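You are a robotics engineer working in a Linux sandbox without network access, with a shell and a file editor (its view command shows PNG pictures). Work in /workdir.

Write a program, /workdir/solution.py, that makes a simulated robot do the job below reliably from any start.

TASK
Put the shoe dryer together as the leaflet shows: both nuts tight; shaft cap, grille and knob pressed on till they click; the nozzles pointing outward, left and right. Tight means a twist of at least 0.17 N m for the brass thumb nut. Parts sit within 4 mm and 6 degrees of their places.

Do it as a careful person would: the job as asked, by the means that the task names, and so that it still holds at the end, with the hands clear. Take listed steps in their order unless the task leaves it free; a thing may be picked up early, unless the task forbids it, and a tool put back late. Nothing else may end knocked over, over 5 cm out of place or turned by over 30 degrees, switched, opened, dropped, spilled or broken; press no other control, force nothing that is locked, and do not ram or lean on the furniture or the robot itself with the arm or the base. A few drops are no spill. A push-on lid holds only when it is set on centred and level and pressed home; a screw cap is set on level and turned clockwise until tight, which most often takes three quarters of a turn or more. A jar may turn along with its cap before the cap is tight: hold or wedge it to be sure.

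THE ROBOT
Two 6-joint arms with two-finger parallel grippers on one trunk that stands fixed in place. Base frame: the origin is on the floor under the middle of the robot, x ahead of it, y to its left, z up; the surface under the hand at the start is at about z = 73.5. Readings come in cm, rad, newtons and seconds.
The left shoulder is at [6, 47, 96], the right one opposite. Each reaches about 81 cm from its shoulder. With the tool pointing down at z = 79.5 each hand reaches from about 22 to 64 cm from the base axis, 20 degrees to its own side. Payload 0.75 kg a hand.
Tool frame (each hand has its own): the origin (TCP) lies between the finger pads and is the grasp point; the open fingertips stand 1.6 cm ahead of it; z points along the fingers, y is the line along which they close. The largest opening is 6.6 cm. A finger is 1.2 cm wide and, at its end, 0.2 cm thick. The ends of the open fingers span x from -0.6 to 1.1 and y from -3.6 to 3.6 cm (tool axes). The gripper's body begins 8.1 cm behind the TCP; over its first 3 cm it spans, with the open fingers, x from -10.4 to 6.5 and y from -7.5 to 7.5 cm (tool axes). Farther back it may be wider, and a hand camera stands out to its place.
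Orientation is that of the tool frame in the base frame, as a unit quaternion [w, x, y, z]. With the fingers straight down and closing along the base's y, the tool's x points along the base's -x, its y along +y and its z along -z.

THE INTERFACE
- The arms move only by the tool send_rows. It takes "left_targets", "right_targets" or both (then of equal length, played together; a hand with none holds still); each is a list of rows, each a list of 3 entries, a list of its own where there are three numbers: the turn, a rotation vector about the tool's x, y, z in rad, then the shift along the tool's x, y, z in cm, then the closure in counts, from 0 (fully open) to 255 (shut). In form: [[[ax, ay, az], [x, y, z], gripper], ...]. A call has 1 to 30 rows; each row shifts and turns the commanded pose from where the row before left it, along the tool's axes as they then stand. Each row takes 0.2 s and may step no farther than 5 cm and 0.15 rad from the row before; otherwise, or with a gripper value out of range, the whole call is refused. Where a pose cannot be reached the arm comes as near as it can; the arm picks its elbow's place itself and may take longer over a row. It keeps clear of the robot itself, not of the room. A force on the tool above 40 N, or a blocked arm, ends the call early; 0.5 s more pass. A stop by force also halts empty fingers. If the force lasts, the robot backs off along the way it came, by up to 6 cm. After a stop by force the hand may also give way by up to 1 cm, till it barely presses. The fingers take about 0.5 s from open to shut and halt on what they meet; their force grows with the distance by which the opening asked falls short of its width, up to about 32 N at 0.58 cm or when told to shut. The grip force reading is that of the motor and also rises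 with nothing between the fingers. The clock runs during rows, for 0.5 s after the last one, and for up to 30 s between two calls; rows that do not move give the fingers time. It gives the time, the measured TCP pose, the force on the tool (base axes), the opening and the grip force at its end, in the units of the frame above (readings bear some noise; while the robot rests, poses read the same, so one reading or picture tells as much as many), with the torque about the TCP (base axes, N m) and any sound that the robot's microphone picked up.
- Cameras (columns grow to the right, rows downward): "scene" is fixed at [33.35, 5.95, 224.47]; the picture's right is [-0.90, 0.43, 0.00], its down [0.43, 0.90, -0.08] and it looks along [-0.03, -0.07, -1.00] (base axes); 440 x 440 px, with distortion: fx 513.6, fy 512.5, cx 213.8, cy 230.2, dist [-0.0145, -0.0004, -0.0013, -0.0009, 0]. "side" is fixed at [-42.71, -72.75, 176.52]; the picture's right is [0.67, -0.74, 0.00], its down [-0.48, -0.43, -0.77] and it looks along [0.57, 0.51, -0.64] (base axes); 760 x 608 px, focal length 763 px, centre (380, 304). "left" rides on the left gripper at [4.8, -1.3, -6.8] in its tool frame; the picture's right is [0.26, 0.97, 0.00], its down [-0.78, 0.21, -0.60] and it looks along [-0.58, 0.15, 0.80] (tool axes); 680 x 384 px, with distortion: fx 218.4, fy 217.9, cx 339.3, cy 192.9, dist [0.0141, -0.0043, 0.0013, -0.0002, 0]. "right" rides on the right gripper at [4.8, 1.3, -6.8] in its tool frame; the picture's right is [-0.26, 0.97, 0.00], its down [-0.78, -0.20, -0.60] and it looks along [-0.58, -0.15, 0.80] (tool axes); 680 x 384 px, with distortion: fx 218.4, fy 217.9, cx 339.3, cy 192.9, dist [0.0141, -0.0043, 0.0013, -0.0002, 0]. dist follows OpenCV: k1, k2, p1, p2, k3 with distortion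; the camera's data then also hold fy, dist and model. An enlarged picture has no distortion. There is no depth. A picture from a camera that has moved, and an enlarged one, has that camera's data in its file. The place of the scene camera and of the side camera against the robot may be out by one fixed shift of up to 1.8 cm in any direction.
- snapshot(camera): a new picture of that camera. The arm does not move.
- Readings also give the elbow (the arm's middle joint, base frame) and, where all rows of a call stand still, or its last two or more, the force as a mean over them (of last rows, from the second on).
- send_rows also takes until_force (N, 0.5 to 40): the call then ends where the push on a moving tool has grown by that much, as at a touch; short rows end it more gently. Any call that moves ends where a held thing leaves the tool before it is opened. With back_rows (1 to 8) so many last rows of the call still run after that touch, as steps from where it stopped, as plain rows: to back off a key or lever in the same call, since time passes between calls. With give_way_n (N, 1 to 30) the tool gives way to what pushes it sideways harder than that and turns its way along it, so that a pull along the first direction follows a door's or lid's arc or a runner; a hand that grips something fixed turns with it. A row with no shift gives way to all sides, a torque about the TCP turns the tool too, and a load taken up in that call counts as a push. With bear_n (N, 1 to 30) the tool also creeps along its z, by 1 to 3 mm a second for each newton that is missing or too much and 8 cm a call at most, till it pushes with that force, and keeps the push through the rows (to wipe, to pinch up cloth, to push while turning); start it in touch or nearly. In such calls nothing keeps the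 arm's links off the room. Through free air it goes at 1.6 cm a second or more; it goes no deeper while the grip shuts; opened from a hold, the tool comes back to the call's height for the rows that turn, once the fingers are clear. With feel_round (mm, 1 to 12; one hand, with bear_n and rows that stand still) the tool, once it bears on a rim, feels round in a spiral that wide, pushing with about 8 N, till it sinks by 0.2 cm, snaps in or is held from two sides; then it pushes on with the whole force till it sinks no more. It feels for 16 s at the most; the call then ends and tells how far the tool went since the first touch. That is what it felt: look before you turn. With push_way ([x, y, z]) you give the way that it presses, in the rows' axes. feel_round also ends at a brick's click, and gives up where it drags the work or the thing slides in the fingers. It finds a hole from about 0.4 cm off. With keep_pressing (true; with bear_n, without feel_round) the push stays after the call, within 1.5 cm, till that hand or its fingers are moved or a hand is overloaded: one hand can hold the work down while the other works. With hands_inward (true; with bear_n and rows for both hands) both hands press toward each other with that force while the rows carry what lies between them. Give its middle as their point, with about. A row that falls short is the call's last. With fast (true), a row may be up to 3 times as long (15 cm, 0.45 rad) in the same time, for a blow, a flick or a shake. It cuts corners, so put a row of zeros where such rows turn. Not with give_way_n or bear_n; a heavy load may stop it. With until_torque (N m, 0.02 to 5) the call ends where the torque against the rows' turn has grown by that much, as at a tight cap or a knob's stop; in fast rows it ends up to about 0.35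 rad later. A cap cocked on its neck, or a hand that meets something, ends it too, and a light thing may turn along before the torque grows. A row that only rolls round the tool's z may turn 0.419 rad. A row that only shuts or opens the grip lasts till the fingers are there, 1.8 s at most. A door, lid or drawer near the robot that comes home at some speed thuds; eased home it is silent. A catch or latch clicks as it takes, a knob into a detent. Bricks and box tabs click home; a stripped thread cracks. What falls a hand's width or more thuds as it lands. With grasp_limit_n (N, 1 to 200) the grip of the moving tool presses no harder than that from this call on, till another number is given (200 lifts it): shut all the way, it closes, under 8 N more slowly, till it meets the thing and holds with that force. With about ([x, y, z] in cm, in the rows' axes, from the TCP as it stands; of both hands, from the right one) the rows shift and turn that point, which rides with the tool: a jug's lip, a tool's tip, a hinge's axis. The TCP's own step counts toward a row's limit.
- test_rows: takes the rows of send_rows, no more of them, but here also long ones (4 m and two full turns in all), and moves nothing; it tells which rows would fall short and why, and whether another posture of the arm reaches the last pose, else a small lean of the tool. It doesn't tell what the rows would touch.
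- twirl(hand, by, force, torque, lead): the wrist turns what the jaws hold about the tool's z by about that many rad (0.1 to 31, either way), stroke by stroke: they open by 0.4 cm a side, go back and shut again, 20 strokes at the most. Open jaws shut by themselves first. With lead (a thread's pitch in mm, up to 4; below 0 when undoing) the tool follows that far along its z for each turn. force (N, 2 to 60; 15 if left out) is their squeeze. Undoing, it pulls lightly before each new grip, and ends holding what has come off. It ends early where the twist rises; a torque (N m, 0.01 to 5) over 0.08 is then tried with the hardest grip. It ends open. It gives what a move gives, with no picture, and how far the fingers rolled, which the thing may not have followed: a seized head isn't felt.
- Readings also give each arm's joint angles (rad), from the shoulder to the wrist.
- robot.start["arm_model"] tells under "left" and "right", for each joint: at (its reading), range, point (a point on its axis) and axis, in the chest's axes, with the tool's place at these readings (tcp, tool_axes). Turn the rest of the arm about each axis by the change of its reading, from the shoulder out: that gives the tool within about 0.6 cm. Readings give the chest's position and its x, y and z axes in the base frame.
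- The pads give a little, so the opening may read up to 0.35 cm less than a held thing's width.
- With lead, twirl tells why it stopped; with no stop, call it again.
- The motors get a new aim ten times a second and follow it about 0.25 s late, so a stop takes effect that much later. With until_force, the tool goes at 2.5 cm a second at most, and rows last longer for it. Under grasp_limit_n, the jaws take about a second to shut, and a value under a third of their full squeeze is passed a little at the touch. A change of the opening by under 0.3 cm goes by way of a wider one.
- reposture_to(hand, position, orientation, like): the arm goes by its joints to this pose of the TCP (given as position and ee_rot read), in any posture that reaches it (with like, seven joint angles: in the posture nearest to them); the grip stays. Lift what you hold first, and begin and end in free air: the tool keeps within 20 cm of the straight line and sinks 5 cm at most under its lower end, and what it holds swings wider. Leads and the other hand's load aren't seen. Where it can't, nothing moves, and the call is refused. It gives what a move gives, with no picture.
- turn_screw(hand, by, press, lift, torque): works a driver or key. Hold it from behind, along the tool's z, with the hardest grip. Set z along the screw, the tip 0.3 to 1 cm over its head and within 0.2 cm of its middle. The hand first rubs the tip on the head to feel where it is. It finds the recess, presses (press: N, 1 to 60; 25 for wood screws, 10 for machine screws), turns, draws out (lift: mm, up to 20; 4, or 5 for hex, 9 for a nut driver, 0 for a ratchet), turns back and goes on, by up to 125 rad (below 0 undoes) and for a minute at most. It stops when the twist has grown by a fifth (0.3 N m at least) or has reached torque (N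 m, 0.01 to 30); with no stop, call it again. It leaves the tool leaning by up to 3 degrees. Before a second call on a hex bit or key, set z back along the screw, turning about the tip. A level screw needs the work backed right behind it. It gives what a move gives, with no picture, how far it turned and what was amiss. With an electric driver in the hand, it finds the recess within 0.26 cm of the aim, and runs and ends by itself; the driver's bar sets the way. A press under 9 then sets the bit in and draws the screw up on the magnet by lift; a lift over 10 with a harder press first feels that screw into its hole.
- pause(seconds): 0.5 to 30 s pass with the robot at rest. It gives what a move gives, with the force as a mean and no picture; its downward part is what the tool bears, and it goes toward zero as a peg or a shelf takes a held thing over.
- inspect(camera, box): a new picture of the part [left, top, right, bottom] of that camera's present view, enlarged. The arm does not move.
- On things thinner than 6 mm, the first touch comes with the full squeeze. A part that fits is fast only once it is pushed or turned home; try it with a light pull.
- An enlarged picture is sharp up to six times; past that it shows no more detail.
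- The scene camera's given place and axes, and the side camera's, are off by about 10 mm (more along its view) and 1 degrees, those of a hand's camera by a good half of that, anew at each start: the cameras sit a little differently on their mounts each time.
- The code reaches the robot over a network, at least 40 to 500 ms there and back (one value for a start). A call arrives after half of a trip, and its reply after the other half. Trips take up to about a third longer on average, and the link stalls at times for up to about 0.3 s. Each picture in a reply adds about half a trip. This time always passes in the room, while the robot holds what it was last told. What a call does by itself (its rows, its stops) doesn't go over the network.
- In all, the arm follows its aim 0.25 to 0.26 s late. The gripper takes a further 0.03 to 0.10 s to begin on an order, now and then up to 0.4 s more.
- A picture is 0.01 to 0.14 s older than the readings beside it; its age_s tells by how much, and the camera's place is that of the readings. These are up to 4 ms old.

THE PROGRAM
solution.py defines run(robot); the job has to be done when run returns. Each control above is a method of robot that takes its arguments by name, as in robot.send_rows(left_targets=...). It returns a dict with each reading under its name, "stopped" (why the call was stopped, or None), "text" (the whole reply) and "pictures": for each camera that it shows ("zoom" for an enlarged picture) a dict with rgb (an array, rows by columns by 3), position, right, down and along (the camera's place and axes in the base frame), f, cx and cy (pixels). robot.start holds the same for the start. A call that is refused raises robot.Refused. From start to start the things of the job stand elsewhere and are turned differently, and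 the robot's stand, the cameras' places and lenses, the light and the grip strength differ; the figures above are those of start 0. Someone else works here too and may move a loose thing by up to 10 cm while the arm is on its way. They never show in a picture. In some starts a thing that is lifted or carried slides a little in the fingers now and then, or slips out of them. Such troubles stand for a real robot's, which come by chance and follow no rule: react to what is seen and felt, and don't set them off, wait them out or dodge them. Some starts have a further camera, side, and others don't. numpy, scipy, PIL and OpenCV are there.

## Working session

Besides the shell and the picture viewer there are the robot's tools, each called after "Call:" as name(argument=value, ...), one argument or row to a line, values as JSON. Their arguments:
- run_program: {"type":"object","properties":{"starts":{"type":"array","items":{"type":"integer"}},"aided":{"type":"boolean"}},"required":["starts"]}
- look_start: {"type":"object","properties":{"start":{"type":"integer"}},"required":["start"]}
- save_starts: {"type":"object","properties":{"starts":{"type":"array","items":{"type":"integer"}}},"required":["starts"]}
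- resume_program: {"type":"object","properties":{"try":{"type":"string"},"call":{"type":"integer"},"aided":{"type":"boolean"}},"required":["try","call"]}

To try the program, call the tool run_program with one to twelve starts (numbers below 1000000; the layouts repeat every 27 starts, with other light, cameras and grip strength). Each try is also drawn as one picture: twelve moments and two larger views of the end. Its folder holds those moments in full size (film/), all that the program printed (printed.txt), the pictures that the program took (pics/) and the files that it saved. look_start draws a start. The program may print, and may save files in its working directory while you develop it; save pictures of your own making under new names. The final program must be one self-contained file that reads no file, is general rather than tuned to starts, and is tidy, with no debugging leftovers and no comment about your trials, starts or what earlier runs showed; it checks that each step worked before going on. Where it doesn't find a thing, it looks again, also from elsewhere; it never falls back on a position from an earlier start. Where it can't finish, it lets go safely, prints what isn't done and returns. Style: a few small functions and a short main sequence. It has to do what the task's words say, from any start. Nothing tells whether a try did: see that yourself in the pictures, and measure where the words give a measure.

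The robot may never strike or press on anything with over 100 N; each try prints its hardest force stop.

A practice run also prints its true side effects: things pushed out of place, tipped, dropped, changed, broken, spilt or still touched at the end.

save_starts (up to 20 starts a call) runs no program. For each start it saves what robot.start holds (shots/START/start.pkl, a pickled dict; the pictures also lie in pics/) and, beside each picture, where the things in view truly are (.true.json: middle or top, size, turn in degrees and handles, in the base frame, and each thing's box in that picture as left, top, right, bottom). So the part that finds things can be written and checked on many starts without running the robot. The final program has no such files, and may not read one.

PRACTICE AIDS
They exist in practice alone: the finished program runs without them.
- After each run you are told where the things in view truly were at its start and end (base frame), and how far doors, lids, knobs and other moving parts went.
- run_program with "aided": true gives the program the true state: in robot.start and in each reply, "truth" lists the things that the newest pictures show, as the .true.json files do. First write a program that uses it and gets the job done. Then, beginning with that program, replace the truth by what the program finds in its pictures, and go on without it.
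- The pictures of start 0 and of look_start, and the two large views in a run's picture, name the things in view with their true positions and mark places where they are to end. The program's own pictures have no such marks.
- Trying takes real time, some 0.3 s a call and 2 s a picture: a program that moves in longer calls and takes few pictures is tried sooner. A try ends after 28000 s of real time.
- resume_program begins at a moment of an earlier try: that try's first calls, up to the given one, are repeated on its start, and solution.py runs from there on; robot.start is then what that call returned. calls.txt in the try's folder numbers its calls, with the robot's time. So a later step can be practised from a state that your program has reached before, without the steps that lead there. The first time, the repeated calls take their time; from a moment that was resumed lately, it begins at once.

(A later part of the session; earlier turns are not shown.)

```bash
cd /workdir && cat src/f_find.py src/h_bench.py
```

```text
# ---------------------------------------------------------------- finding things

TINTS = {  # hue, saturation and brightness, measured against the table's wood
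    "orange": ((-74, -48), (0.65, 9), (-9, 9)),
    "yellow": ((-100, -73), (0.52, 9), (-9, 9)),
    "red": ((-46, -15), (0.42, 9), (-9, 9)),
    "green": ((-195, -150), (0.1, 9), (-9, 9)),
    "blue": ((-250, -210), (0.15, 9), (-9, 9)),
    "white": ((-270, 90), (0, 0.24), (0.15, 9)),
    "glare": ((-270, 90), (0, 0.6), (0.45, 9)),
    "grey": ((-270, 90), (0, 0.2), (-9, 0.2)),
    "black": ((-270, 90), (0, 0.45), (-9, -0.75)),
    "beech": ((-75, -50), (0.375, 0.62), (-0.15, 9)),
}

Kind = collections.namedtuple("Kind", "count tints yaws foot least")
KINDS = {
    "housing": Kind(1, "grey black", range(0, 180, 6), FEET, 0.22),
    "lid": Kind(1, "white", range(0, 180, 6), 0, 0.17),
    "long tube": Kind(2, "grey black", [0], 0, 0.33),
    "nozzle": Kind(4, "orange", range(0, 360, 24), 0, 0.2),
    "short tube": Kind(2, "grey black", [0], 0, 0.38),
    "filter": Kind(2, "blue white", range(0, 180, 15), 0.6, 0.42),
    "pot": Kind(2, "green white", [0], 0, 0.27),
    "fan": Kind(1, "yellow", [0], 0, 0.35),
    "grille": Kind(1, "grey black", [0], 0, 0.38),
    "nut": Kind(2, "yellow white glare", [0], 0, 0.4),
    "knob": Kind(1, "white", [0], 0, 0.3),
    "cap": Kind(1, "red", [0], 0, 0.42),
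    "rack": Kind(1, "beech", range(0, 180, 6), 0, 0.17),
}
FALLEN = {  # which of its own directions points down when a thing does not stand
    "nozzle": [(0.05, 0.977, 0.207), (0.05, -0.977, 0.207), (-0.4, 0, 0.92)],
    "long tube": [(1, 0, 0)], "short tube": [(1, 0, 0)], "pot": [(1, 0, 0)],
    "lid": [(0, 0.42, -0.91), (0, -0.42, -0.91), (0.28, 0, -0.96), (-0.28, 0, -0.96)],
}
ANY_WAY = [(math.sin(a) * math.cos(b), math.sin(a) * math.sin(b), -math.cos(a))
           for a, count in ((0.3, 6), (1.2, 10), (1.65, 12), (2.1, 10), (2.6, 6)) for b in np.arange(count) * 2 * math.pi / count]
BENCH = (17.5, 81), (-72, 66)


def table_grid(spacing, x=BENCH[0], y=BENCH[1], z=TABLE):
    return np.stack(np.meshgrid(np.arange(*x, spacing), np.arange(*y, spacing), [z], indexing="ij"), -1)[:, :, 0]


class Survey(View):
    """A wide view that is searched by colour and shape."""

    def __init__(self, picture, camera, blockers=()):
        super().__init__(picture, camera, blockers)
        self.open = np.ones(self.rgb.shape[:2], np.uint8)
        self.backdrop = np.zeros(self.open.shape, bool)
        self.claim(self.blockers)
        light = np.log(cv2.GaussianBlur(self.rgb.astype(np.float32), (0, 0), 0.8) + 8)
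        grid = table_grid(1.5, (26, 66)).reshape(-1, 3)
        seen = self.sample(light, self.pixels(grid[self.free(grid)])[None])[0]
        warmth = seen[:, 0] - seen[:, 2]
        red, green, blue = cv2.split(light - np.median(seen[warmth >= np.quantile(warmth, 0.35)], 0).astype(np.float32))
        a, b = red - green + 0.17, blue - (red + green) / 2 - 0.3
        self.strange = np.hypot(a - 0.17, b + 0.3)
        colour = cv2.merge([(np.degrees(np.arctan2(b, a)) + 270) % 360 - 270, np.hypot(a, b), (red + green + blue) / 3])
        self.masks = {name: cv2.inRange(colour, *zip(*ranges)) // 255 for name, ranges in TINTS.items()}
        self.edge, self.level, self.ghosts = BENCH[0][0], 0.0, []

    def claim(self, hulls):
        """Keep later searches off these solids."""
        for hull in hulls:
            if self.local(hull.corners)[:, 2].min() > 0.5:
                cv2.fillConvexPoly(self.open, cv2.convexHull(self.pixels(hull.corners).round().astype(np.int32)), 0)

    def paint(self, tints):
        mask = functools.reduce(cv2.max, [self.masks[name] for name in tints.split()])
        return (mask * self.open * ~self.backdrop).astype(np.float32)

    def belies(self, thing):
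        """Whether much of a thing's place is in sight and has another colour."""
        other = self.open - self.paint(KINDS[thing.kind].tints)
        return self.sample(other, self.pixels(carry(thing.T, thing.shape.body))[None]).mean() > 0.3

    def from_above(self, image, grid):
        return self.sample(image, self.pixels(grid)) * self.inside(grid)

    def table_edge(self):
        """How near to the robot the table's wood comes."""
        grid = table_grid(0.5, (15, 40), (-50, 50))
        strange = np.quantile(self.sample(self.strange, self.pixels(grid)), 0.3, axis=1)
        return grid[np.argmax(strange < 0.06), 0, 0]

    def claim_backdrop(self):
        """Keep later searches off the wall, the leaflet and other broad things."""
        scale = self.f / (self.eye[2] - TABLE)
        other = cv2.morphologyEx((self.strange > 0.15).astype(np.uint8), cv2.MORPH_OPEN, np.ones((3, 3)))
        other = cv2.morphologyEx(other, cv2.MORPH_CLOSE, np.ones((round(scale),) * 2)) * self.open
        core = cv2.distanceTransform(other, cv2.DIST_L2, 3) > 4.5 * scale
        self.backdrop = (cv2.distanceTransform((~core).astype(np.uint8), cv2.DIST_L2, 3) < 7 * scale) & (other > 0)

    def blobs(self, paint, radius, z, near, count):
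        """Places at the height z where patches of paint of about this radius lie."""
        grid = table_grid(0.4, z=z)
        top = self.from_above(paint, grid) * (grid[..., 0] > self.edge - 1)
        size = radius / 0.4
        blob = cv2.GaussianBlur(top, (0, 0), 0.45 * size) - 0.9 * cv2.GaussianBlur(top, (0, 0), 1.1 * size)
        blob *= np.interp(abs(grid[..., 1]), (46, 54), (1, 0.6 if radius < 1.3 else 0.9))
        if near is not None:
            blob *= norm(grid[..., :2] - near[0][:2], axis=2) < near[1]
        least = max(0.03, 0.2 * blob.max())
        while count and blob.max() > least:
            row, column = np.unravel_index(blob.argmax(), blob.shape)
            cv2.circle(blob, (int(column), int(row)), int(5 + 0.6 * size), 0, -1)
            count -= 1
            yield grid[row, column]

    def search(self, kind, downs, near):
        """Likely fits of this kind of thing, resting in these ways; near is a place and a distance."""
        shape, paint, guesses = SHAPES[kind], self.paint(KINDS[kind].tints), []
        girth = np.ptp(shape.corners, axis=0).prod() ** (1 / 3) / 2 * (1.5 if shape.radius > 10 else 1)
        spare = 2 if shape.radius > 10 else 7 if kind in ("nozzle", "filter") else 18
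        reach, propped = 1.5 + (0.8 if "tube" in kind else 0.45) * shape.radius, downs is ANY_WAY
        for down in downs:
            rest = resting(kind, pose(axes=between(np.array(down), -UP)), self.level or None)
            middle = carry(rest, shape.middle)
            for place in self.blobs(paint, girth, middle[2], near, 4 if propped else 3 * KINDS[kind].count + spare):
                found = []
                for yaw in KINDS[kind].yaws if down[2] == -1 or kind == "lid" else range(0, 360, 24):
                    T = flat(*place, yaw * DEG) @ pose(-middle) @ rest
                    found += [(score, self.grounded(kind, S, T)) for score, S
                              in self.best_shifts(shape, T, reach, 2, paint)]
                guesses += distinct(found, 3)
        guesses = distinct(guesses, 60 if propped else 5 * KINDS[kind].count + spare - 2)
        slips = (0, -7.1, 7.1) if kind == "rack" else [0]
        fits = [refine(shape, [self], T, T, self.unsure(kind, T)) for _, S in guesses for x in slips for T in [S @ flat(x, 0, 0)]]
        for fit in fits:
            fit.score *= 0.8 if propped else 1
        return [self.facing(kind, fit) for fit in fits] if kind in ("housing", "lid") else fits

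    def unsure(self, kind, T):
        if self.level:
            return doubt((3, 3, 1), (10, 10, 30))
        if kind == "nozzle":
            return doubt((3, 3, 0.3), (3, 3, 30) if T[2, 2] > 0.99 else (8, 8, 30))
        return doubt((3, 3, 0.02), (0.05, 0.05, 10))

    def facing(self, kind, fit):
        """Of a fit and its half turn, the one on which the timer's side is right."""
        ways = [fit.T, fit.T @ flat(0, 0, 0, math.pi)]
        T = max(ways, key=lambda T: refine(MARKS[kind], [self], T, T, doubt(0.05, 0.1), (3, 2)).score)
        return refine(SHAPES[kind], [self], T, T, self.unsure(kind, T), (3, 2))

    def grounded(self, kind, seen, rest):
        """The attitude rest, moved level to where the pose seen lies in the picture."""
        middle = carry(rest, SHAPES[kind].middle)
        return shifted(rest, self.on_level(self.pixels(carry(seen, SHAPES[kind].middle)), middle[2]) - middle)

    def merit(self, kind, fit, paint):
        share = self.sample(paint, self.pixels(carry(fit.T, SHAPES[kind].body))[None]).mean()
        if kind == "rack":
            share = 0.5 + 0.2 * share
        elif kind in ("nut", "knob"):
            hole = refine(MARKS["nut"], [self], fit.T, fit.T, doubt(0.08, 0.1), (3, 2)).score
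            share = min(share, 0.35 + 0.6 * (hole if kind == "nut" else 1 - hole))
        elif kind == "long tube":
            short = locate(SHAPES["short tube"], [self], fit.T, self.unsure(kind, fit.T), 1.5, 1).score
            end_on = np.interp(angle_between(self.eye - fit.T[:3, 3], fit.T[:3, 2]), (0.04, 0.14), (0.47, 1))
            share *= min(end_on, np.interp(short - fit.score, (0.04, 0.12), (1, 0.5)))
        belied = sum(ghost.kind == kind and norm(ghost.T[:3, 3] - fit.T[:3, 3]) < 1.5 for ghost in self.ghosts)
        return fit.score * min(1, share / 0.7) * min(1, fit.count / 45) * 0.75 ** belied

    def take(self, kind, count, near=None):
        """Up to count poses of this kind of thing, standing or else fallen; they are claimed."""
        fits = self.search(kind, [-UP] + FALLEN["nozzle"] * (kind == "nozzle"), near)
        found = self.choose(kind, count, fits, 0.47 if kind == "nozzle" else KINDS[kind].least)
        if len(found) < count and kind in FALLEN:
            fits += self.search(kind, ANY_WAY if kind == "nozzle" else FALLEN[kind], near)
            wary = 0.05 * min(3, sum(ghost.kind == kind for ghost in self.ghosts))
            found += self.choose(kind, count - len(found), fits, KINDS[kind].least + wary)
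        return found

    def choose(self, kind, count, fits, least):
        found = []
        while fits and len(found) < count:
            paint = self.paint(KINDS[kind].tints)
            merits = [self.merit(kind, fit, paint) * (1 - 0.002 * abs(fit.T[1, 3])) for fit in fits]
            if max(merits) < least:
                break
            found.append(fits[np.argmax(merits)].T)
            print("  found", kind, round(max(merits), 2), found[-1][:3, 3], round(found[-1][2, 2], 2))  #dbg
            hulls = [hull.moved(found[-1]) for hull in SHAPES[kind].hulls]
            self.claim(hulls)
            self.blockers += hulls
        return found

    def clutter(self, grid):
        """Over a grid on the table: guessed heights of what is not known, and where the wood is bare."""
        cell = grid[1, 0, 0] - grid[0, 0, 0]
        seen = cv2.erode(self.from_above(self.open, grid), np.ones((round(1.4 / cell),) * 2))
        seen &= grid[..., 0] > self.edge + 1
        other = (self.from_above(self.strange, grid) > 0.13) * seen
        other = cv2.morphologyEx(other, cv2.MORPH_OPEN, np.ones((round(0.8 / cell),) * 2))
        depth = cell * cv2.distanceTransform(cv2.morphologyEx(other, cv2.MORPH_CLOSE, np.ones((7, 7))), cv2.DIST_L2, 3)
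        broad = self.from_above(self.backdrop.astype(np.uint8), grid) * seen
        heights = np.where(broad, 4 * cv2.dilate(depth, np.ones((round(4 / cell),) * 2)), 4 * depth).clip(0, 32)
        return (TABLE - 0.1 + heights).astype(np.float32), self.inside(grid) & (grid[..., 0] > self.edge + 1)


def resting(kind, T, foot=None):
    """T, raised or lowered till the thing stands on the table."""
    foot = -0.2 if kind == "nozzle" and T[2, 2] < 0.5 else KINDS[kind].foot if foot is None else foot
    return shifted(T, UP * (TABLE + foot - carry(T, SHAPES[kind].corners)[:, 2].min()))


# ---------------------------------------------------------------- planning moves

Slot = collections.namedtuple("Slot", "kind place rim")
SLOTS = {  # each part's place on the housing, and the height at which it first meets its seat
    "fan": [Slot("fan", flat(0, 0, 1.8), 4.75)],
    "cap": [Slot("cap", flat(0, 0, 4.0), 4.75)],
    "filter": [Slot("filter", flat(x, y, 0.6, math.pi / 2), 3.4) for x, y in GUIDES],
    "pot": [Slot("pot", flat(x, y, 0.6), 1.5) for x, y in RINGS],
    "lid": [Slot("lid", flat(0, 0, RIM), 7.85)],
    "nut": [Slot("nut", flat(x, y, DECK + THREAD), 7.85) for x, y in STUDS],
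    "grille": [Slot("grille", flat(0, 0, DECK - 0.28), DECK)],
    "knob": [Slot("knob", flat(*TIMER, DECK), 7.3)],
    "tube": [Slot("long tube" if y > 0 else "short tube", flat(x, y, DECK), 8.6) for x, y in SPIGOTS],
    "nozzle": [Slot("nozzle", flat(x, y, z - SPIGOT, math.pi * (x < 0)), z)
               for x, y in SPIGOTS for z in [DECK + (14.2 if y > 0 else 8.2)]],
}
ALL_SLOTS = [slot for slots in SLOTS.values() for slot in slots]
Move = collections.namedtuple("Move", "cost thing side pick goal slot")
NO_MOVE = Move(np.inf, None, None, None, None, None)


def cheapest(moves):
    return min(moves, key=lambda move: move.cost, default=NO_MOVE)


def tippy(kind, T):
    return TIPPY.get(kind, 0) * (T[2, 2] > 0.9)


def box_gaps(T, points):
    """How far the points lie outside the footprint of a housing at T."""
    local = abs((points - T[..., None, :2, 3]) @ T[..., :2, :2]) - (13.5, 7.5)
    return norm(np.maximum(local, 0), axis=-1) + np.minimum(local.max(-1), 0)


class Bench:
    """What stands where, and how it can be moved."""

    def __init__(self, chains):
        self.chains, self.things, self.reserved, self.failed, self.ghosts = chains, [], [], [], []
        self.ground, self.table = np.full(Terrain.SIZE, TABLE - 0.1, np.float32), np.zeros(Terrain.SIZE, bool)
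        self.grid = table_grid(Terrain.CELL, *[(a + 0.1, a + Terrain.CELL * n) for a, n in zip(Terrain.LOW, Terrain.SIZE)])

    def all(self, kind):
        return [thing for thing in self.things if thing.kind == kind]

    def loose(self, kind=None):
        return [t for t in self.things if t.kind in GRIPS and t.slot is None and kind in (None, t.kind)]

    def missing(self, kind):
        return KINDS[kind].count - len(self.all(kind))

    @property
    def housing(self):
        return self.all("housing")[0]

    def fitted(self, slot):
        return next((thing for thing in self.things if thing.slot is slot), None)

    def on_housing(self, thing):
        return box_gaps(self.housing.T, thing.middle()[None, :2])[0] < 0.5

    def aloft(self, thing):
        """Whether a thing lies on the housing or, being the lid, on anything else."""
        return self.on_housing(thing) or thing.kind == "lid" and thing.T[2, 3] > TABLE + 0.6

    def hear(self, snapped, place):
        """Note that the snap-on part nearest to a place has gone home, or come off."""
        thing = min((t for t in self.things if t.kind in SNAPPING), key=lambda t: norm(t.middle() - place), default=None)
        if thing and thing.slot:
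            thing.fast = snapped

    def furnish(self):
        """Add the filters' stand, and lift what stands on the rack or seems sunk in the table."""
        filters = self.all("filter")
        if len(filters) == 2 and not self.all("stand") and norm(filters[0].middle() - filters[1].middle()) < 6:
            x, y, _ = (filters[0].middle() + filters[1].middle()) / 2
            self.things.append(Thing("stand", flat(x, y, TABLE, yaw_of(filters[0].T))))
        for thing in self.loose():
            thing.T = max(thing.T, resting(thing.kind, thing.T, 0), key=lambda T: T[2, 3])
        for rack, thing in itertools.product(self.all("rack"), self.loose()):
            if (abs(carry(inv(rack.T), thing.T[:3, 3])) < (12.9, 2.7, 2)).all() and thing.T[2, 2] > 0.98:
                thing.T[2, 3] = TABLE + 0.8

    def terrain(self, *without):
        hulls = [hull for thing in self.things if thing not in without for hull in thing.hulls()]
        return Terrain(self.ground, PLATFORM.hulls + hulls, self.failed)

    def options(self, kind, T, terrain, extra=0):
        return {side: best_turns(chain, kind, T, terrain, extra) for side, chain in self.chains.items()}

    def seatings(self, kind, goal, terrain, extra=0):
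        """Per arm, the cost of seating a part with each grip."""
        return {side: cost + seating_costs(kind) for side, (cost, _) in self.options(kind, goal, terrain, extra).items()}

    def strokes(self, T, terrain):
        """The best way to spin a nut at T: its cost, the arm, the tool's first pose and the free angle."""
        spins, ways = np.linspace(-2.7, 2.7, 19), []
        for (side, chain), lean in itertools.product(self.chains.items(), (0, 3, 6)):
            x, y, _ = T[:3, 3] - chain.shoulder
            axis = pose(T[:3, 3] + 0.65 * UP, about_z(math.atan2(y, x)) @ about_y(-lean * DEG) @ DOWNWARD)
            tools = np.array([axis @ flat(0, 0, 0, spin) @ pose(-PADS) for spin in spins])
            cost = efforts(chain, tools, terrain, 3.8)
            ways += [(cost[k:k + n + 1].mean() + lean / 2 + 20 / n, side, tools[k], spins[k + n] - spins[k])
                     for n in (13, 10, 7, 4) for k in range(len(spins) - n)]
        return min(ways, key=lambda way: way[0])

    def joined(self, thing, picks, puts, goal, slot=None):
        moves = []
        for side, (cost, tools) in picks.items():
            best = np.argmin(cost + puts[side])
            moves.append(Move(cost[best] + puts[side][best], thing, side, tools[best], goal, slot))
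        return cheapest(moves)

    def direct(self, thing, slot, terrain):
        goal = self.housing.T @ slot.place
        return self.joined(thing, self.options(thing.kind, thing.T, terrain),
                           self.seatings(thing.kind, goal, terrain), goal, slot)

    def relay(self, thing, slot, terrain):
        """The best move to a free seat, in any turn, from which the thing can go on to the slot."""
        kind, moves = thing.kind, []
        picks, seats = self.options(kind, thing.T, terrain), self.seatings(kind, self.housing.T @ slot.place, terrain)
        for other, yaw in itertools.product(ALL_SLOTS, range(0, 360, 45) if kind == "nozzle" else [0]):
            stop = other._replace(place=other.place @ flat(0, 0, 0, yaw * DEG))
            if other.kind == kind and not self.fitted(other) and norm(self.housing.T @ stop.place - thing.T) > 0.6:
                puts = self.seatings(kind, self.housing.T @ stop.place, terrain)
                move = self.joined(thing, picks, puts, self.housing.T @ stop.place, stop)
                moves.append(move._replace(cost=move.cost + min((puts[side] + seats[side]).min() for side in SIDES)))
        return cheapest(moves)

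    def free_spots(self, thing, terrain, shun):
        """Roomy places on the table within easy reach, with what speaks against each."""
        bare = (terrain.levels[0] < TABLE) & self.table
        for T in self.reserved:
            bare &= box_gaps(T, self.grid[..., :2]) > 1.5
        room = Terrain.CELL * cv2.distanceTransform(bare.astype(np.uint8), cv2.DIST_L2, 3)[::8, ::8]
        places = self.grid[::8, ::8]
        room = room - norm(thing.shape.corners[:, :2], axis=1).max()
        far = np.min([norm(places - chain.shoulder, axis=2) for chain in self.chains.values()], 0)
        cost = 6 / room.clip(0.1, 6) + 0.15 * np.maximum(far - 60, 0) + 0.3 * np.maximum(27 - places[..., 0], 0)
        cost[(room < 1.0) | (abs(places[..., 1]) > 54) | (far > 72)] = np.inf
        for place in shun:
            cost += 0.5 * np.maximum(16 - norm(places[..., :2] - place[:2], axis=2), 0)
        while np.isfinite(cost.min()):
            best = np.unravel_index(cost.argmin(), cost.shape)
            yield cost[best], places[best]
            cost[norm(places - places[best], axis=2) < 6] = np.inf

    def detour(self, thing, goals, terrain, shun=()):
        """The best move to a spot on the table from which the thing can go on to one of the goals."""
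        kind, moves = thing.kind, []
        picks = self.options(kind, thing.T, terrain)
        if not any(np.isfinite(cost).any() for cost, _ in picks.values()):
            return NO_MOVE
        seats = [self.seatings(kind, goal, terrain) for goal in goals]
        for against, place in itertools.islice(self.free_spots(thing, terrain, shun), 24 if kind != "nozzle" else 9):
            for rest in rests_of(kind):
                T = resting(kind, shifted(rest, place), 0)
                puts = {side: cost for side, (cost, _) in self.options(kind, T, terrain).items()}
                move = self.joined(thing, picks, puts, T)
                onward = min((puts[side] + seat[side]).min() for side in SIDES for seat in seats)
                moves.append(move._replace(cost=move.cost + against + min(onward, 30 - 11 * T[2, 2]) + tippy(kind, T)))
        return cheapest(moves)

    def parking(self, thing, chain, held):
        """Where a held thing can be set down; if need be, just as it hangs in the hand."""
        terrain = self.terrain(thing)
        spots = [(against + tippy(thing.kind, rest), resting(thing.kind, shifted(rest, place), 0))
                 for against, place in itertools.islice(self.free_spots(thing, terrain, ()), 16)
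                 for rest in rests_of(thing.kind)]
        spots += [(against + 25, resting(thing.kind, pose(spot[:3, 3], about_z(yaw * DEG) @ DOWNWARD @ held[:3, :3]), 0.6))
                  for against, spot in spots[::len(rests_of(thing.kind))] for yaw in range(0, 360, 45)]
        turns = np.array([flat(0, 0, 0, a * DEG) for a in (range(0, 360, 12) if thing.kind in ROUND else [0])])
        return min(spots, key=lambda s: s[0] + efforts(chain, s[1] @ turns @ inv(held), terrain, opening(thing.kind)).min())[1]

    def goals(self, kind):
        base = self.reserved[-1] if self.reserved else self.housing.T
        return [base @ slot.place for slot in ALL_SLOTS if slot.kind == kind]

    def blocker(self, thing, goal, spared):
        """A loose thing that is in the way of picking this one up, or of seating it."""
        def possible(without):
            terrain = self.terrain(thing, *without)
            picks = self.options(thing.kind, thing.T, terrain)
            seats = [np.zeros(1)] if goal is None else self.seatings(thing.kind, goal, terrain).values()
            return min(cost.min() for cost, _ in picks.values()) + min(cost.min() for cost in seats) < 22

        ends = [thing.middle()] + ([] if goal is None else [goal[:3, 3]])
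        others = sorted((t for t in self.loose() if t not in spared and t.kind not in ("lid", "filter")),
                        key=lambda t: min(norm(t.middle() - end) for end in ends))[:8]
        if possible([]) or not possible(others):
            return None
        return next((t for t in others if possible([t])), None) or next(
            t for k, t in enumerate(others) if possible(others[:k + 1]))

    def aside(self, thing, shun, spared=()):
        """The next move toward getting a thing out of the way."""
        move = self.detour(thing, self.goals(thing.kind), self.terrain(thing), shun)
        other = None if move.cost < np.inf or len(spared) > 3 else self.blocker(thing, None, [thing, *spared])
        return self.aside(other, [thing.middle(), *shun], [thing, *spared]) if other else move

    def next_move(self, slot, brushed=()):
        """The next move toward filling a slot; if need be, one that brushes other loose parts."""
        goal, things = self.housing.T @ slot.place, self.loose(slot.kind)
        terrains = {thing: self.terrain(thing, *brushed) for thing in things}
        move = cheapest(self.direct(thing, slot, terrains[thing]) for thing in things)
        if move.cost < 16:
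            return move
        staged = cheapest(self.relay(thing, slot, terrains[thing]) for thing in things)
        if slot.kind not in TIPPY or staged.cost > 30:
            staged = cheapest([staged] + [self.detour(thing, [goal], terrains[thing]) for thing in things])
        if min(move.cost, staged.cost - 3) < 30:
            return move if move.cost < staged.cost + 3 else staged
        for thing in things:
            other = None if brushed else self.blocker(thing, goal, [thing])
            aside = self.aside(other, [thing.middle(), goal[:3, 3]], [thing]) if other else NO_MOVE
            if aside.cost < np.inf:
                return aside
        near = [t for t in self.loose() if min(norm(t.middle() - thing.middle()) for thing in things) < 9]
        best = cheapest([move, staged])
        return best if best.cost < np.inf or brushed else self.next_move(slot, near)

    def in_order(self, slots):
        """Those far from the arm that brings the parts first, and of these the low ones."""
        y = sum(thing.T[1, 3] for thing in self.loose(slots[0].kind))
        shoulder = self.chains["left" if y > 0 else "right"].shoulder
        return sorted(slots, key=lambda s: (-norm((self.housing.T @ s.place)[:2, 3] - shoulder[:2]) // 8, s.rim))

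    def toil(self, T, picks, cramps):
        """About what the job costs with the housing at T, given the costs of each pick and of each slot's tightness."""
        total = sum(min(self.strokes(T @ slot.place, None)[0], 60) for slot in SLOTS["nut"])
        for slot, cramp in zip(ALL_SLOTS, cramps):
            seats = self.seatings(slot.kind, T @ slot.place, None, cramp)
            direct = [(picks[thing][side][0] + seats[side]).min() for thing in self.loose(slot.kind) for side in SIDES]
            staged = min(seats[side].min() for side in SIDES) + (30 if slot.kind == "lid" else 12)
            total += 0.5 * min(*direct, staged, 100)
        return total

    def tugs(self, T, terrain):
        """The best way to slide the housing to T by the wall that leads."""
        way = (self.housing.T[:3, :3].T @ (T[:3, 3] - self.housing.T[:3, 3]))[:2]
        walls, moves = np.array([13.3, 7.3]), []
        front = np.argmax(abs(way) / walls)
        along = np.eye(2)[1 - front]
        for aside in (0, -1.3, 1.3, -2.6, 2.6):
            place = np.clip(way * walls[front] / abs(way[front]) + aside * along, 2 * along - walls, walls - 2 * along)
            grips = np.array([pinch(WALL, (*place, WALL.heights[0]), (turns + (1 - front) / 2) * math.pi, lean * DEG)
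                              for turns in (0, 1) for lean in range(-50, 51, 10)])
            for side, chain in self.chains.items():
                cost = efforts(chain, self.housing.T @ grips, terrain, 2.2) + efforts(chain, T @ grips, None, 2.2)
                tool = self.housing.T @ grips[cost.argmin()]
                moves.append(Move(cost.min() + 2 * abs(aside), self.housing, side, tool, T, None))
        return cheapest(moves)

    def swept(self, T):
        return [shifted(self.housing.T, k * (T - self.housing.T)[:3, 3]) for k in np.linspace(0, 1, 9)]

    def in_path(self, T, points):
        gaps = box_gaps(np.array(self.swept(T)), points[:, :2]).min(1)
        return gaps[1:].min() < min(gaps[0] - 0.1, 1.5)

    def best_site(self):
        """Where the housing should stand so that the arms can do every step."""
        start, fixed = self.housing.T, self.terrain(*self.loose(), *self.all("stand"))
        clear = self.terrain(self.housing, *self.loose(), *self.all("stand"))
        picks = {thing: self.options(thing.kind, thing.T, clear) for thing in self.loose()}
        box = Terrain(np.zeros_like(self.ground), self.housing.hulls())
        cramps = [crowding(start @ slot.place @ grips_of(slot.kind), box, opening(slot.kind)) for slot in ALL_SLOTS]
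        clutter = self.grid[::3, ::3][((self.ground > TABLE + 1) | ~self.table)[::3, ::3]]
        clutter = clutter[norm(clutter - start[:3, 3], axis=1) < 45]
        outlines = {t: carry(t.T, np.r_[t.shape.corners, t.shape.edges[::2, :3]]) for t in self.things if t is not self.housing}
        sites = []
        for dx, dy in itertools.product(np.arange(-24, 4, 2), np.arange(-18, 24, 2)):
            T = shifted(start, (dx, dy, 0))
            way = [t for t, points in outlines.items() if self.in_path(T, points)]
            if math.hypot(dx, dy) > 3 and all(t.kind in ROUND + ("nozzle",) for t in way) and not self.in_path(T, clutter):
                cost = 1 + 0.05 * math.hypot(dx, dy) + 2.5 * len(way) + 0.3 * self.tugs(T, fixed).cost
                sites += [(cost + self.toil(T, picks, cramps), T)] if cost < np.inf else []
        sites = sorted(sites, key=lambda site: site[0])[:14] + [(self.toil(start, picks, cramps), start)]
        return min(sites, key=lambda site: site[0] + self.shut_in(site[1]))[1]

    def shut_in(self, T):
        """A penalty for loose things that the closed housing at T would keep from being picked up."""
        hulls = [h for t in self.all("rack") for h in t.hulls()] + [h.moved(T) for h in SHAPES["closed housing"].hulls]
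        terrain = Terrain(self.ground, PLATFORM.hulls + hulls)
        near = [t for t in self.loose() if t.kind != "filter" and box_gaps(T, t.middle()[None, :2])[0] < 16
                and not self.in_path(T, carry(t.T, t.shape.corners))]
        costs = [min(cost.min() for cost, _ in self.options(t.kind, t.T, terrain).values()) for t in near]
        return sum(np.clip(cost - 5, 0, 40) for cost in costs)
```

```bash
cd /workdir && cat src/i_cell.py src/k_job.py
```

```text
# ---------------------------------------------------------------- looking round and getting about

ON_TABLE = doubt((3, 3, 0.05), (0.1, 0.1, 6))


def mosaic(robot, name):
    """A fixed camera's view at three times its size, put together from enlarged parts."""
    height, width = robot.start["pictures"][name]["rgb"].shape[:2]
    w, h = width // 3 + 2, height // 3 + 2
    tiles = [robot.inspect(camera=name, box=[u, v, u + w, v + h])["pictures"]["zoom"]
             for u in (0, (width - w) // 2, width - w) for v in (0, (height - h) // 2, height - h)]
    whole = dict(tiles[0], rgb=np.zeros((3 * height, 3 * width, 3), np.uint8), f=3 * robot.start["pictures"][name]["f"])
    whole["cx"], whole["cy"] = (tiles[0][c] * whole["f"] / tiles[0]["f"] for c in ("cx", "cy"))
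    for tile in tiles:
        k = whole["f"] / tile["f"]
        place = np.array([[k, 0, whole["cx"] - k * tile["cx"]], [0, k, whole["cy"] - k * tile["cy"]]])
        cv2.warpAffine(tile["rgb"], place, (3 * width, 3 * height), whole["rgb"], cv2.INTER_LINEAR, cv2.BORDER_TRANSPARENT)
    return whole


def gazes(target, distances):
    """Tool poses that point at a place from above."""
    return np.array([pose(target, about_z(way * DEG) @ about_y(lean * DEG) @ about_z(spin * DEG) @ DOWNWARD) @ pose((0, 0, -far))
                     for far in distances for lean in (0, 15, 30, 45) for way in range(0, 360 if lean else 1, 30)
                     for spin in range(0, 360, 30)])


class Cell:
    """The robot at its bench."""

    def __init__(self, robot):
        self.robot, self.calibration = robot, Calibration(robot.start)
        self.bench, self.busy, self.edge = Bench(self.calibration.chains), None, None
        self.arms = {side: Arm(robot, side, self.calibration, self.bench) for side in SIDES}

    def rest_pose(self, arm):
        """A pose aside, or farther back where the arm would hide much of the table from the scene camera."""
        eye, table = self.calibration.mounts["scene"][:3, 3], table_grid(3, (20, 70), (-51, 52)).reshape(-1, 3)
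        near, far = (pose((x, math.copysign(y, arm.chain.shoulder[1]), 106), DOWNWARD) for x, y in ((24, 66), (2, 80)))
        hidden = [np.any([hull.hides(table, eye) for hull in arm.hulls(arm.chain.joints(T))], 0).mean() for T in (near, far)]
        return far if hidden[0] > hidden[1] + 0.015 else near

    def use(self, side):
        """Hand out one arm, with the other out of its way; with no side, both are."""
        if self.busy not in (None, side):
            self.travel(self.arms[self.busy], self.rest_pose(self.arms[self.busy]))
        self.busy = side
        return self.arms.get(side)

    def rising(self, arm, T, height):
        """Joint angles from T upward, drawn in where the arm's reach ends."""
        path = []
        for rise in np.arange(2, height + 1, 2):
            P = raised(T, rise)
            wrist = arm.chain.wrist(P)
            if wrist[2] > 48:
                break
            most = math.sqrt(max(58.5, norm(arm.chain.wrist(T))) ** 2 - wrist[2] ** 2)
            path.append(arm.joints_for(shifted(P, np.r_[wrist[:2] * min(0, most / norm(wrist[:2]) - 1), 0])))
        return path

    def travel(self, arm, T):
        """Go to T up, across and down, by the roomiest way."""
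        terrain = self.bench.terrain(arm.load)
        points = hand_points(round(arm.width, 1))
        if arm.load:
            points = np.r_[points, carry(arm.held, np.r_[arm.load.shape.corners, arm.load.shape.edges[::6, :3]])]

        def risk(path, spare):
            if not path:
                return 0
            tools = np.array([arm.tool(q) for q in path])
            room = terrain.clearance(carry_all(tools, points) - spare * UP)
            room[terrain.clearance(arm.chain.forearm(tools)) < 2.6] = -1
            return np.where(room < 0, 50, 1 / (room + 0.2) - 0.26).sum() + 0.03 * len(path)

        ups, downs = ([[q] + self.rising(arm, P, h) for h in (0, 4, 8, 12, 18, 24)]
                      for q, P in ((arm.q, arm.tool()), (arm.joints_for(T), T)))
        ups, downs = ([(risk(path[1:], 0), path) for path in paths] for paths in (ups, downs))
        ways = []
        for (up_risk, up), (down_risk, down) in itertools.product(ups, downs):
            across = steps_between(up[-1], down[-1], STRIDE)
            ways.append((up_risk + down_risk + risk(up[-1:] + across, 2.5), up[1:] + across + down[-2::-1]))
        cost, path = min(ways, key=lambda way: way[0])
        print("  travel", arm.side, T[:3, 3], "risk", round(cost, 1), len(path))  #dbg
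        stopped = arm.follow(path)
        if stopped:
            raise Trouble(f"the {arm.side} arm was stopped: {stopped}")

    def screened(self, view, *without):
        """The view, knowing what else stands in it."""
        view.blockers = view.blockers + [hull for t in self.bench.things if t not in without for hull in t.hulls()]
        return view

    def shift_housing(self, T):
        """Take T as the housing's pose; what is fitted goes with it."""
        change = T @ inv(self.bench.housing.T)
        for thing in self.bench.things:
            if thing.slot or thing.kind == "housing":
                thing.T = change @ thing.T

    def landmark(self, view):
        """The shape that the housing shows by now, and the view to see it in."""
        lid = [thing for thing in self.bench.all("lid") if thing.slot]
        return SHAPES["closed housing" if lid else "housing"], self.screened(view, self.bench.housing, *lid)

    def fit_housing(self, view, reach, unsure):
        """The housing's pose in a view: near where it was or, failing that, up to reach cm away."""
        (shape, view), T = self.landmark(view), self.bench.housing.T
        fit = locate(shape, [view], T, unsure, 1.0)
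        if fit.score < 0.5 and reach:
            fits = [refine(shape, [view], S, S, unsure) for _, S in distinct(view.best_slides(shape, T, reach), 6)]
            fit = max([fit] + fits, key=lambda f: f.score * (f.count > 0.6 * fit.count) + 0.04 * (f is fit))
        print("  housing", round(fit.score, 2), fit.count, offset(fit.T, T)[:3], offset(fit.T, T)[3:] / DEG)  #dbg
        show(view, (shape, fit.T))  #dbg
        return fit

    def sight_housing(self, arm, reach):
        """Improve the calibration and the housing's place from the hand camera's view; tell how
        far off the housing was: not at all where too little of it shows, endlessly where it is gone."""
        view, T = arm.look(), self.bench.housing.T
        fit = self.fit_housing(view, reach, doubt(0.7, 1) if self.calibration.settled else doubt(3, 5))
        if fit.count < 100 or fit.score < 0.35:
            return np.inf if fit.count > 200 else 0.0
        self.calibration.see_housing(arm.side, arm.q, view, fit)
        self.shift_housing(self.calibration.housing())
        arm.note(arm.reply)
        return norm(offset(fit.T, T) * (1, 1, 1, 10, 10, 10))

    def study_housing(self, side):
        """Look at the whole housing in postures that differ widely, till two views agree."""
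        arm, offs = self.use(side), []
        for _ in range(6):
            tools = gazes(carry(self.bench.housing.T, (0, 0, 4)), (20, 25))
            spins = arm.chain.joints(tools)[:, 5]
            cost = efforts(arm.chain, raised(tools, -6), self.bench.terrain(arm.load), OPEN)
            cost += arm.chain.strain(tools) + 0.5 * abs(spins - arm.q[5])
            cost += sum(3 * np.exp(-((spins - spin) / 0.9) ** 2) for spin, _ in offs)
            self.travel(arm, tools[cost.argmin()])
            offs.append((arm.q[5], self.sight_housing(arm, 12)))
            if len(offs) > 1 and 0 < offs[-1][1] < 0.8:
                return
        raise Trouble(f"the {side} hand's camera does not find the housing")

    def keep_sight(self, arm):
        """Tell whether the housing is where it was; if not, go and find it anew."""
        steady = self.sight_housing(arm, 3) < 1.2
        if not steady:
            self.study_housing(arm.side)
        return steady

    def overview(self):
        """The scene camera's view, with the arms out of it."""
        self.use(None)
        blockers = PLATFORM.hulls + [hull for arm in self.arms.values() for hull in arm.hulls(arm.q)]
        view = Survey(mosaic(self.robot, "scene"), self.calibration.camera("scene"), blockers)
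        view.edge = self.edge = self.edge or view.table_edge()
        view.ghosts = self.bench.ghosts
        view.dump = dict(rgb=view.rgb, f=view.f, cx=view.centre[0], cy=view.centre[1])  #dbg
        return view

    def calibrate(self):
        """Find the housing, and tune the cameras and both arms on it."""
        self.calibration.forget()
        self.bench.things = []
        for arm in self.arms.values():
            arm.find_fingers()
        view = self.overview()
        T = next(iter(view.take("housing", 1)), None)
        if T is None:
            T = self.search("housing").T
        self.calibration.doubt_housing(0, 0, T)
        view.blockers = []
        self.calibration.see_housing("scene", None, view, refine(SHAPES["housing"], [view], T, T, doubt(1, 1)))
        self.bench.things = [Thing("housing", T)]
        for side in reversed(SIDES):
            self.study_housing(side)
        self.calibration.settled = True

    def take_stock(self, afresh=False):
        """Find the loose things that have left their places, or all afresh; tell whether the housing is where it was."""
        bench, view = self.bench, self.overview()
        former = [thing for thing in bench.loose() if not bench.aloft(thing)]
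        bench.things = [thing for thing in bench.things if thing not in former]
        fit = self.fit_housing(view, 12, ON_TABLE)
        change = offset(fit.T, bench.housing.T)
        moved = fit.score > 0.25 and (norm(change[:2]) > 0.8 or abs(change[5]) > 2 * DEG)
        if moved:
            self.calibration.doubt_housing(1.0, 2 * DEG, fit.T)
            self.shift_housing(self.calibration.housing())
        view.claim([hull for thing in bench.things if thing.kind not in ("rack", "stand") for hull in thing.hulls()])
        stayed = [thing for thing in former if not (afresh or thing.kind == "lid" or view.belies(thing))]
        view.claim([hull for thing in stayed for hull in thing.hulls()])
        bench.things += stayed
        for kind in list(KINDS)[1:]:
            if bench.missing(kind):
                bench.things += [Thing(kind, T) for T in view.take(kind, bench.missing(kind))]
            if kind == "lid":
                view.claim_backdrop()
        for thing in sorted(former, key=lambda t: view.free(carry(t.T, t.shape.body)).mean()):
            if bench.missing(thing.kind) and all(norm(thing.middle() - t.middle()) > 2.5 for t in bench.all(thing.kind)):
                bench.things.append(thing)
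        bench.furnish()
        audit(self, view)  #dbg
        view.claim([hull for thing in bench.things for hull in thing.hulls()])
        bench.ground, bench.table = view.clutter(bench.grid)
        return not moved

    def start(self):
        """Take the arms aside, calibrate on a housing that stays put meanwhile, and find the parts."""
        for arm in self.arms.values():
            arm.swing(raised(arm.tool(), 6))
            arm.swing(self.rest_pose(arm))
        for _ in range(3):
            self.calibrate()
            if self.take_stock():
                break

    def approach(self, tools, width, *without):
        """Bring a hand, opened this wide, a little over the handiest of these poses; tell the arm and that pose."""
        terrain = self.bench.terrain(*without)
        costs = {side: efforts(arm.chain, tools, terrain, width) + arm.chain.strain(raised(tools, 3))
                 + 0.5 * (side != self.busy) for side, arm in self.arms.items()}
        side = min(costs, key=lambda side: costs[side].min())
        if costs[side].min() == np.inf:
            raise Trouble("no hand gets to the place")
        arm, tool = self.use(side), tools[costs[side].argmin()]
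        arm.closure = closure_for(width)
        self.travel(arm, raised(tool, 3))
        return arm, tool

    def peer(self, place, distances):
        """Bring a hand's camera over a place; tell the arm."""
        return self.approach(gazes(place - 3 * UP, distances) @ pose((distances[0] / 5, 0, 0)), OPEN)[0]

    def scan(self, arm, kind, near, level=0.0):
        """Look for one more thing of this kind in the hand camera's view, at a level over the table."""
        view = self.screened(arm.look(kind=Survey), *[t for t in self.bench.things if level and t.kind in ("housing", "lid")])
        view.claim(view.blockers)
        view.edge, view.level, view.ghosts = self.edge, level, self.bench.ghosts
        found = [Thing(kind, T) for T in view.take(kind, 1, near)]
        for thing in found:
            rest = resting(kind, thing.T, level or None)
            thing.T = view.grounded(kind, thing.T, rest) if rest[2, 3] > thing.T[2, 3] else thing.T
        show(view, *[(t.shape, t.T) for t in found])  #dbg
        self.bench.things += found
        self.bench.furnish()
        return found

    def find_lid(self):
        """Find a lid that may have come down on other things: roughly from above, then from close by."""
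        above, shape, guesses = self.overview(), SHAPES["lid"], []
        above.level = 3
        for T in above.take("lid", 1):
            self.bench.things.append(Thing("lid", raised(T, 3)))
            view = self.peer(T[:3, 3] + 3 * UP, (20, 24, 28)).look(kind=Survey)
            lid, view.level = self.bench.things.pop(), above.level
            for roll, pitch, foot in itertools.product(range(-30, 31, 10), range(-24, 25, 6), (0, 2, 4, 6.2, 8)):
                attitude = pose(axes=about_z(yaw_of(T)) @ turn(np.array([roll, pitch, 0]) * DEG))
                guesses += view.best_shifts(shape, above.grounded("lid", T, resting("lid", attitude, foot)), 2.0, 1)
            fits = [refine(shape, [view], S, S, doubt(2, 8)) for _, S in distinct(guesses, 40)]
            fit = view.facing("lid", max(fits, key=lambda fit: fit.score * min(1, fit.count / 300), default=Fit(T)))
            print("  LID", round(fit.score, 2), fit.count, fit.T[:3, 3], fit.T[:3, 2], yaw_of(fit.T) / DEG, "rough", T[:3, 3])  #dbg
            show(view, (shape, fit.T))  #dbg
            if fit.score > 0.35:
                lid.T = fit.T
                self.bench.things.append(lid)

    def search(self, kind):
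        """Go over the whole table with the hands' cameras for a thing that the fixed one does not show."""
        for x, y in [(32, 0), (34, 24), (34, 46), (56, 36), (56, 10), (56, -16), (56, -42), (34, -50), (34, -26)]:
            place = np.array([x, y, TABLE])
            for thing in self.scan(self.peer(place, (18, 24, 30)), kind, (place, 24)):
                return thing
        raise Trouble(f"no {kind} is to be seen")


# ---------------------------------------------------------------- the job

def carry_out(cell, move):
    if move.cost == np.inf:
        raise Trouble("there is no way to get at the part")
    print("MOVE", move.thing.kind, move.side, bool(move.slot), round(move.cost, 1), move.pick[:3, 3], move.pick[:3, 2], move.goal[:3, 3])  #dbg
    arm = cell.use(move.side)
    if move.slot and move.slot.kind == "lid":
        cell.travel(arm, raised(move.goal @ inv(move.thing.T) @ move.pick, 5))
        cell.keep_sight(arm)
    if not reach_for(cell, arm, move.thing, move.pick):
        return
    pick(cell, arm, move.thing)
    if move.slot:
        mount(cell, arm, move.slot)
    else:
        put_down(cell, arm, move.goal)


def free_hands(cell):
    """Set down whatever is held."""
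    for arm in cell.arms.values():
        if arm.load:
            put_down(cell, arm, cell.bench.parking(arm.load, arm.chain, arm.held))
        elif arm.width < 1.5:
            arm.grip(1.8)


def look_for_lost(cell, thing, slot):
    """Look from close by for a thing that was lost over the housing: in its slot, then beside it."""
    bench, place, slot, thing.slot = cell.bench, thing.middle(), thing.slot or slot, None
    bench.things = [other for other in bench.things if other is not thing]
    over = box_gaps(bench.housing.T, place[None, :2])[0] < 2 and thing.T[2, 3] > TABLE + 0.3
    if over and slot and slot.kind == thing.kind:
        thing.T = goal_for(cell, slot, thing.T)
        if confirm(cell, cell.peer(thing.middle(), np.array([6, 9, 13]) + thing.shape.radius), thing, slot):
            return bench.things.append(thing)
    if thing.kind == "lid":
        cell.find_lid()
    elif over:
        level = FEET + (DECK if bench.fitted(SLOTS["lid"][0]) else 0.55)
        arm = cell.peer(np.r_[place[:2], TABLE + level], (14, 18, 24))
        cell.scan(arm, thing.kind, (bench.housing.middle(), 15), level)


def recover(cell, lost, slot, afresh):
    """After trouble: empty the hands, and find out where everything is."""
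    free_hands(cell)
    while lost:
        look_for_lost(cell, lost.pop(), slot)
    cell.take_stock(afresh)


def persist(cell, step, done, slot=None):
    """Repeat a step till it is done."""
    troubles, lost, shaken = 0, [], False
    for _ in range(30):
        try:
            if shaken:
                recover(cell, lost, slot, troubles % 3 == 0)
            if done():
                return
            shaken = False
            cell.bench.furnish()
            step()
        except Trouble as trouble:
            print("Trouble:", trouble)
            troubles, shaken = troubles + 1, True
            lost += [trouble.lost] if trouble.lost else []
            cell.bench.failed += [cell.arms[cell.busy].tool()] if cell.busy else []
            if troubles > 11:
                raise
    raise Trouble("the parts keep being in each other's way")


def bring_in_reach(cell):
    """Clear a way and slide the housing to where the arms can do every step."""
    bench = cell.bench
    for kind in GRIPS:
        for _ in range(bench.missing(kind)):
            cell.search(kind)
    site = bench.best_site()
    bench.reserved = bench.swept(site)
    print("SITE", bench.housing.T[:3, 3], site[:3, 3])  #dbg

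    def step():
        way = [thing for thing in bench.loose() if bench.in_path(site, carry(thing.T, thing.shape.corners))]
        carry_out(cell, cheapest(bench.aside(thing, []) for thing in way)) if way else tug(cell, site)

    persist(cell, step, lambda: norm((bench.housing.T - site)[:2, 3]) < 1.5)
    bench.reserved = []


def is_done(bench, slot):
    thing = bench.fitted(slot)
    return thing is not None and (thing.fast or slot.kind not in SNAPPING + ("nut",))


def fill(cell, slot):
    """Get a slot's part in and fast, after seeing to any of an earlier step that has come loose."""
    earlier = itertools.takewhile(lambda slots: all(other is not slot for other in slots), SLOTS.values())
    earlier = list(itertools.chain(*earlier))

    def step():
        for other in earlier:
            if not is_done(cell.bench, other):
                return fill(cell, other)
        if cell.bench.fitted(slot):
            return (tighten if slot.kind == "nut" else push_home)(cell, cell.bench.fitted(slot))
        if not cell.bench.loose(slot.kind):
            cell.take_stock()
        if not cell.bench.loose(slot.kind):
            cell.search(slot.kind)
        move = cell.bench.next_move(slot)
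        carry_out(cell, move)
        if move.slot is not slot:
            move.thing.slot = None

    persist(cell, step, lambda: is_done(cell.bench, slot), slot)
    print("== done", slot.kind, "call", cell.robot.n, "cpu", round(time.process_time()), "wall", round(time.time() - T0))  #dbg


def review(cell):
    """See from above that no nozzle has been brushed since it was put on; look closer at any that seems so."""
    bench, view = cell.bench, cell.overview()
    housing = cell.fit_housing(view, 0, ON_TABLE).T
    for slot in SLOTS["nozzle"]:
        nozzle, T = bench.fitted(slot), housing @ slot.place
        view.blockers = [hull for thing in bench.things if thing is not nozzle for hull in thing.hulls()]
        fit = locate(nozzle.shape, [view], T, doubt((1, 1, 0.1), (1, 1, 15)), 1.0)
        print("  REVIEW", round(fit.score, 2), offset(fit.T, T) * np.r_[1, 1, 1, [1 / DEG] * 3])  #dbg
        if fit.score < 0.25 or abs(offset(fit.T, T)[5]) > 4 * DEG:
            look_for_lost(cell, nozzle, slot)
            fill(cell, slot)


def stand_down(cell):
    """Leave the hands empty and clear, as far as that can be done."""
    for step in (free_hands, free_hands, lambda cell: cell.use(None)):
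        try:
            step(cell)
        except (Trouble, ValueError, cell.robot.Refused) as trouble:
            print("Trouble:", trouble)


def run(robot):
    cell = Cell(robot)
    try:
        cell.start()
        save(cell, "survey")  #dbg
        bring_in_reach(cell)
        for slots in SLOTS.values():
            for slot in cell.bench.in_order(slots):
                fill(cell, slot)
        review(cell)
    except (Trouble, ValueError, robot.Refused) as trouble:
        import traceback; traceback.print_exc(file=sys.stdout)  #dbg
        print("Stopped:", trouble)
    stand_down(cell)
    undone = [slot.kind for slot in ALL_SLOTS if not is_done(cell.bench, slot)]
    print("Not done: " + ", ".join(undone) if undone else "The shoe dryer is put together.")
```

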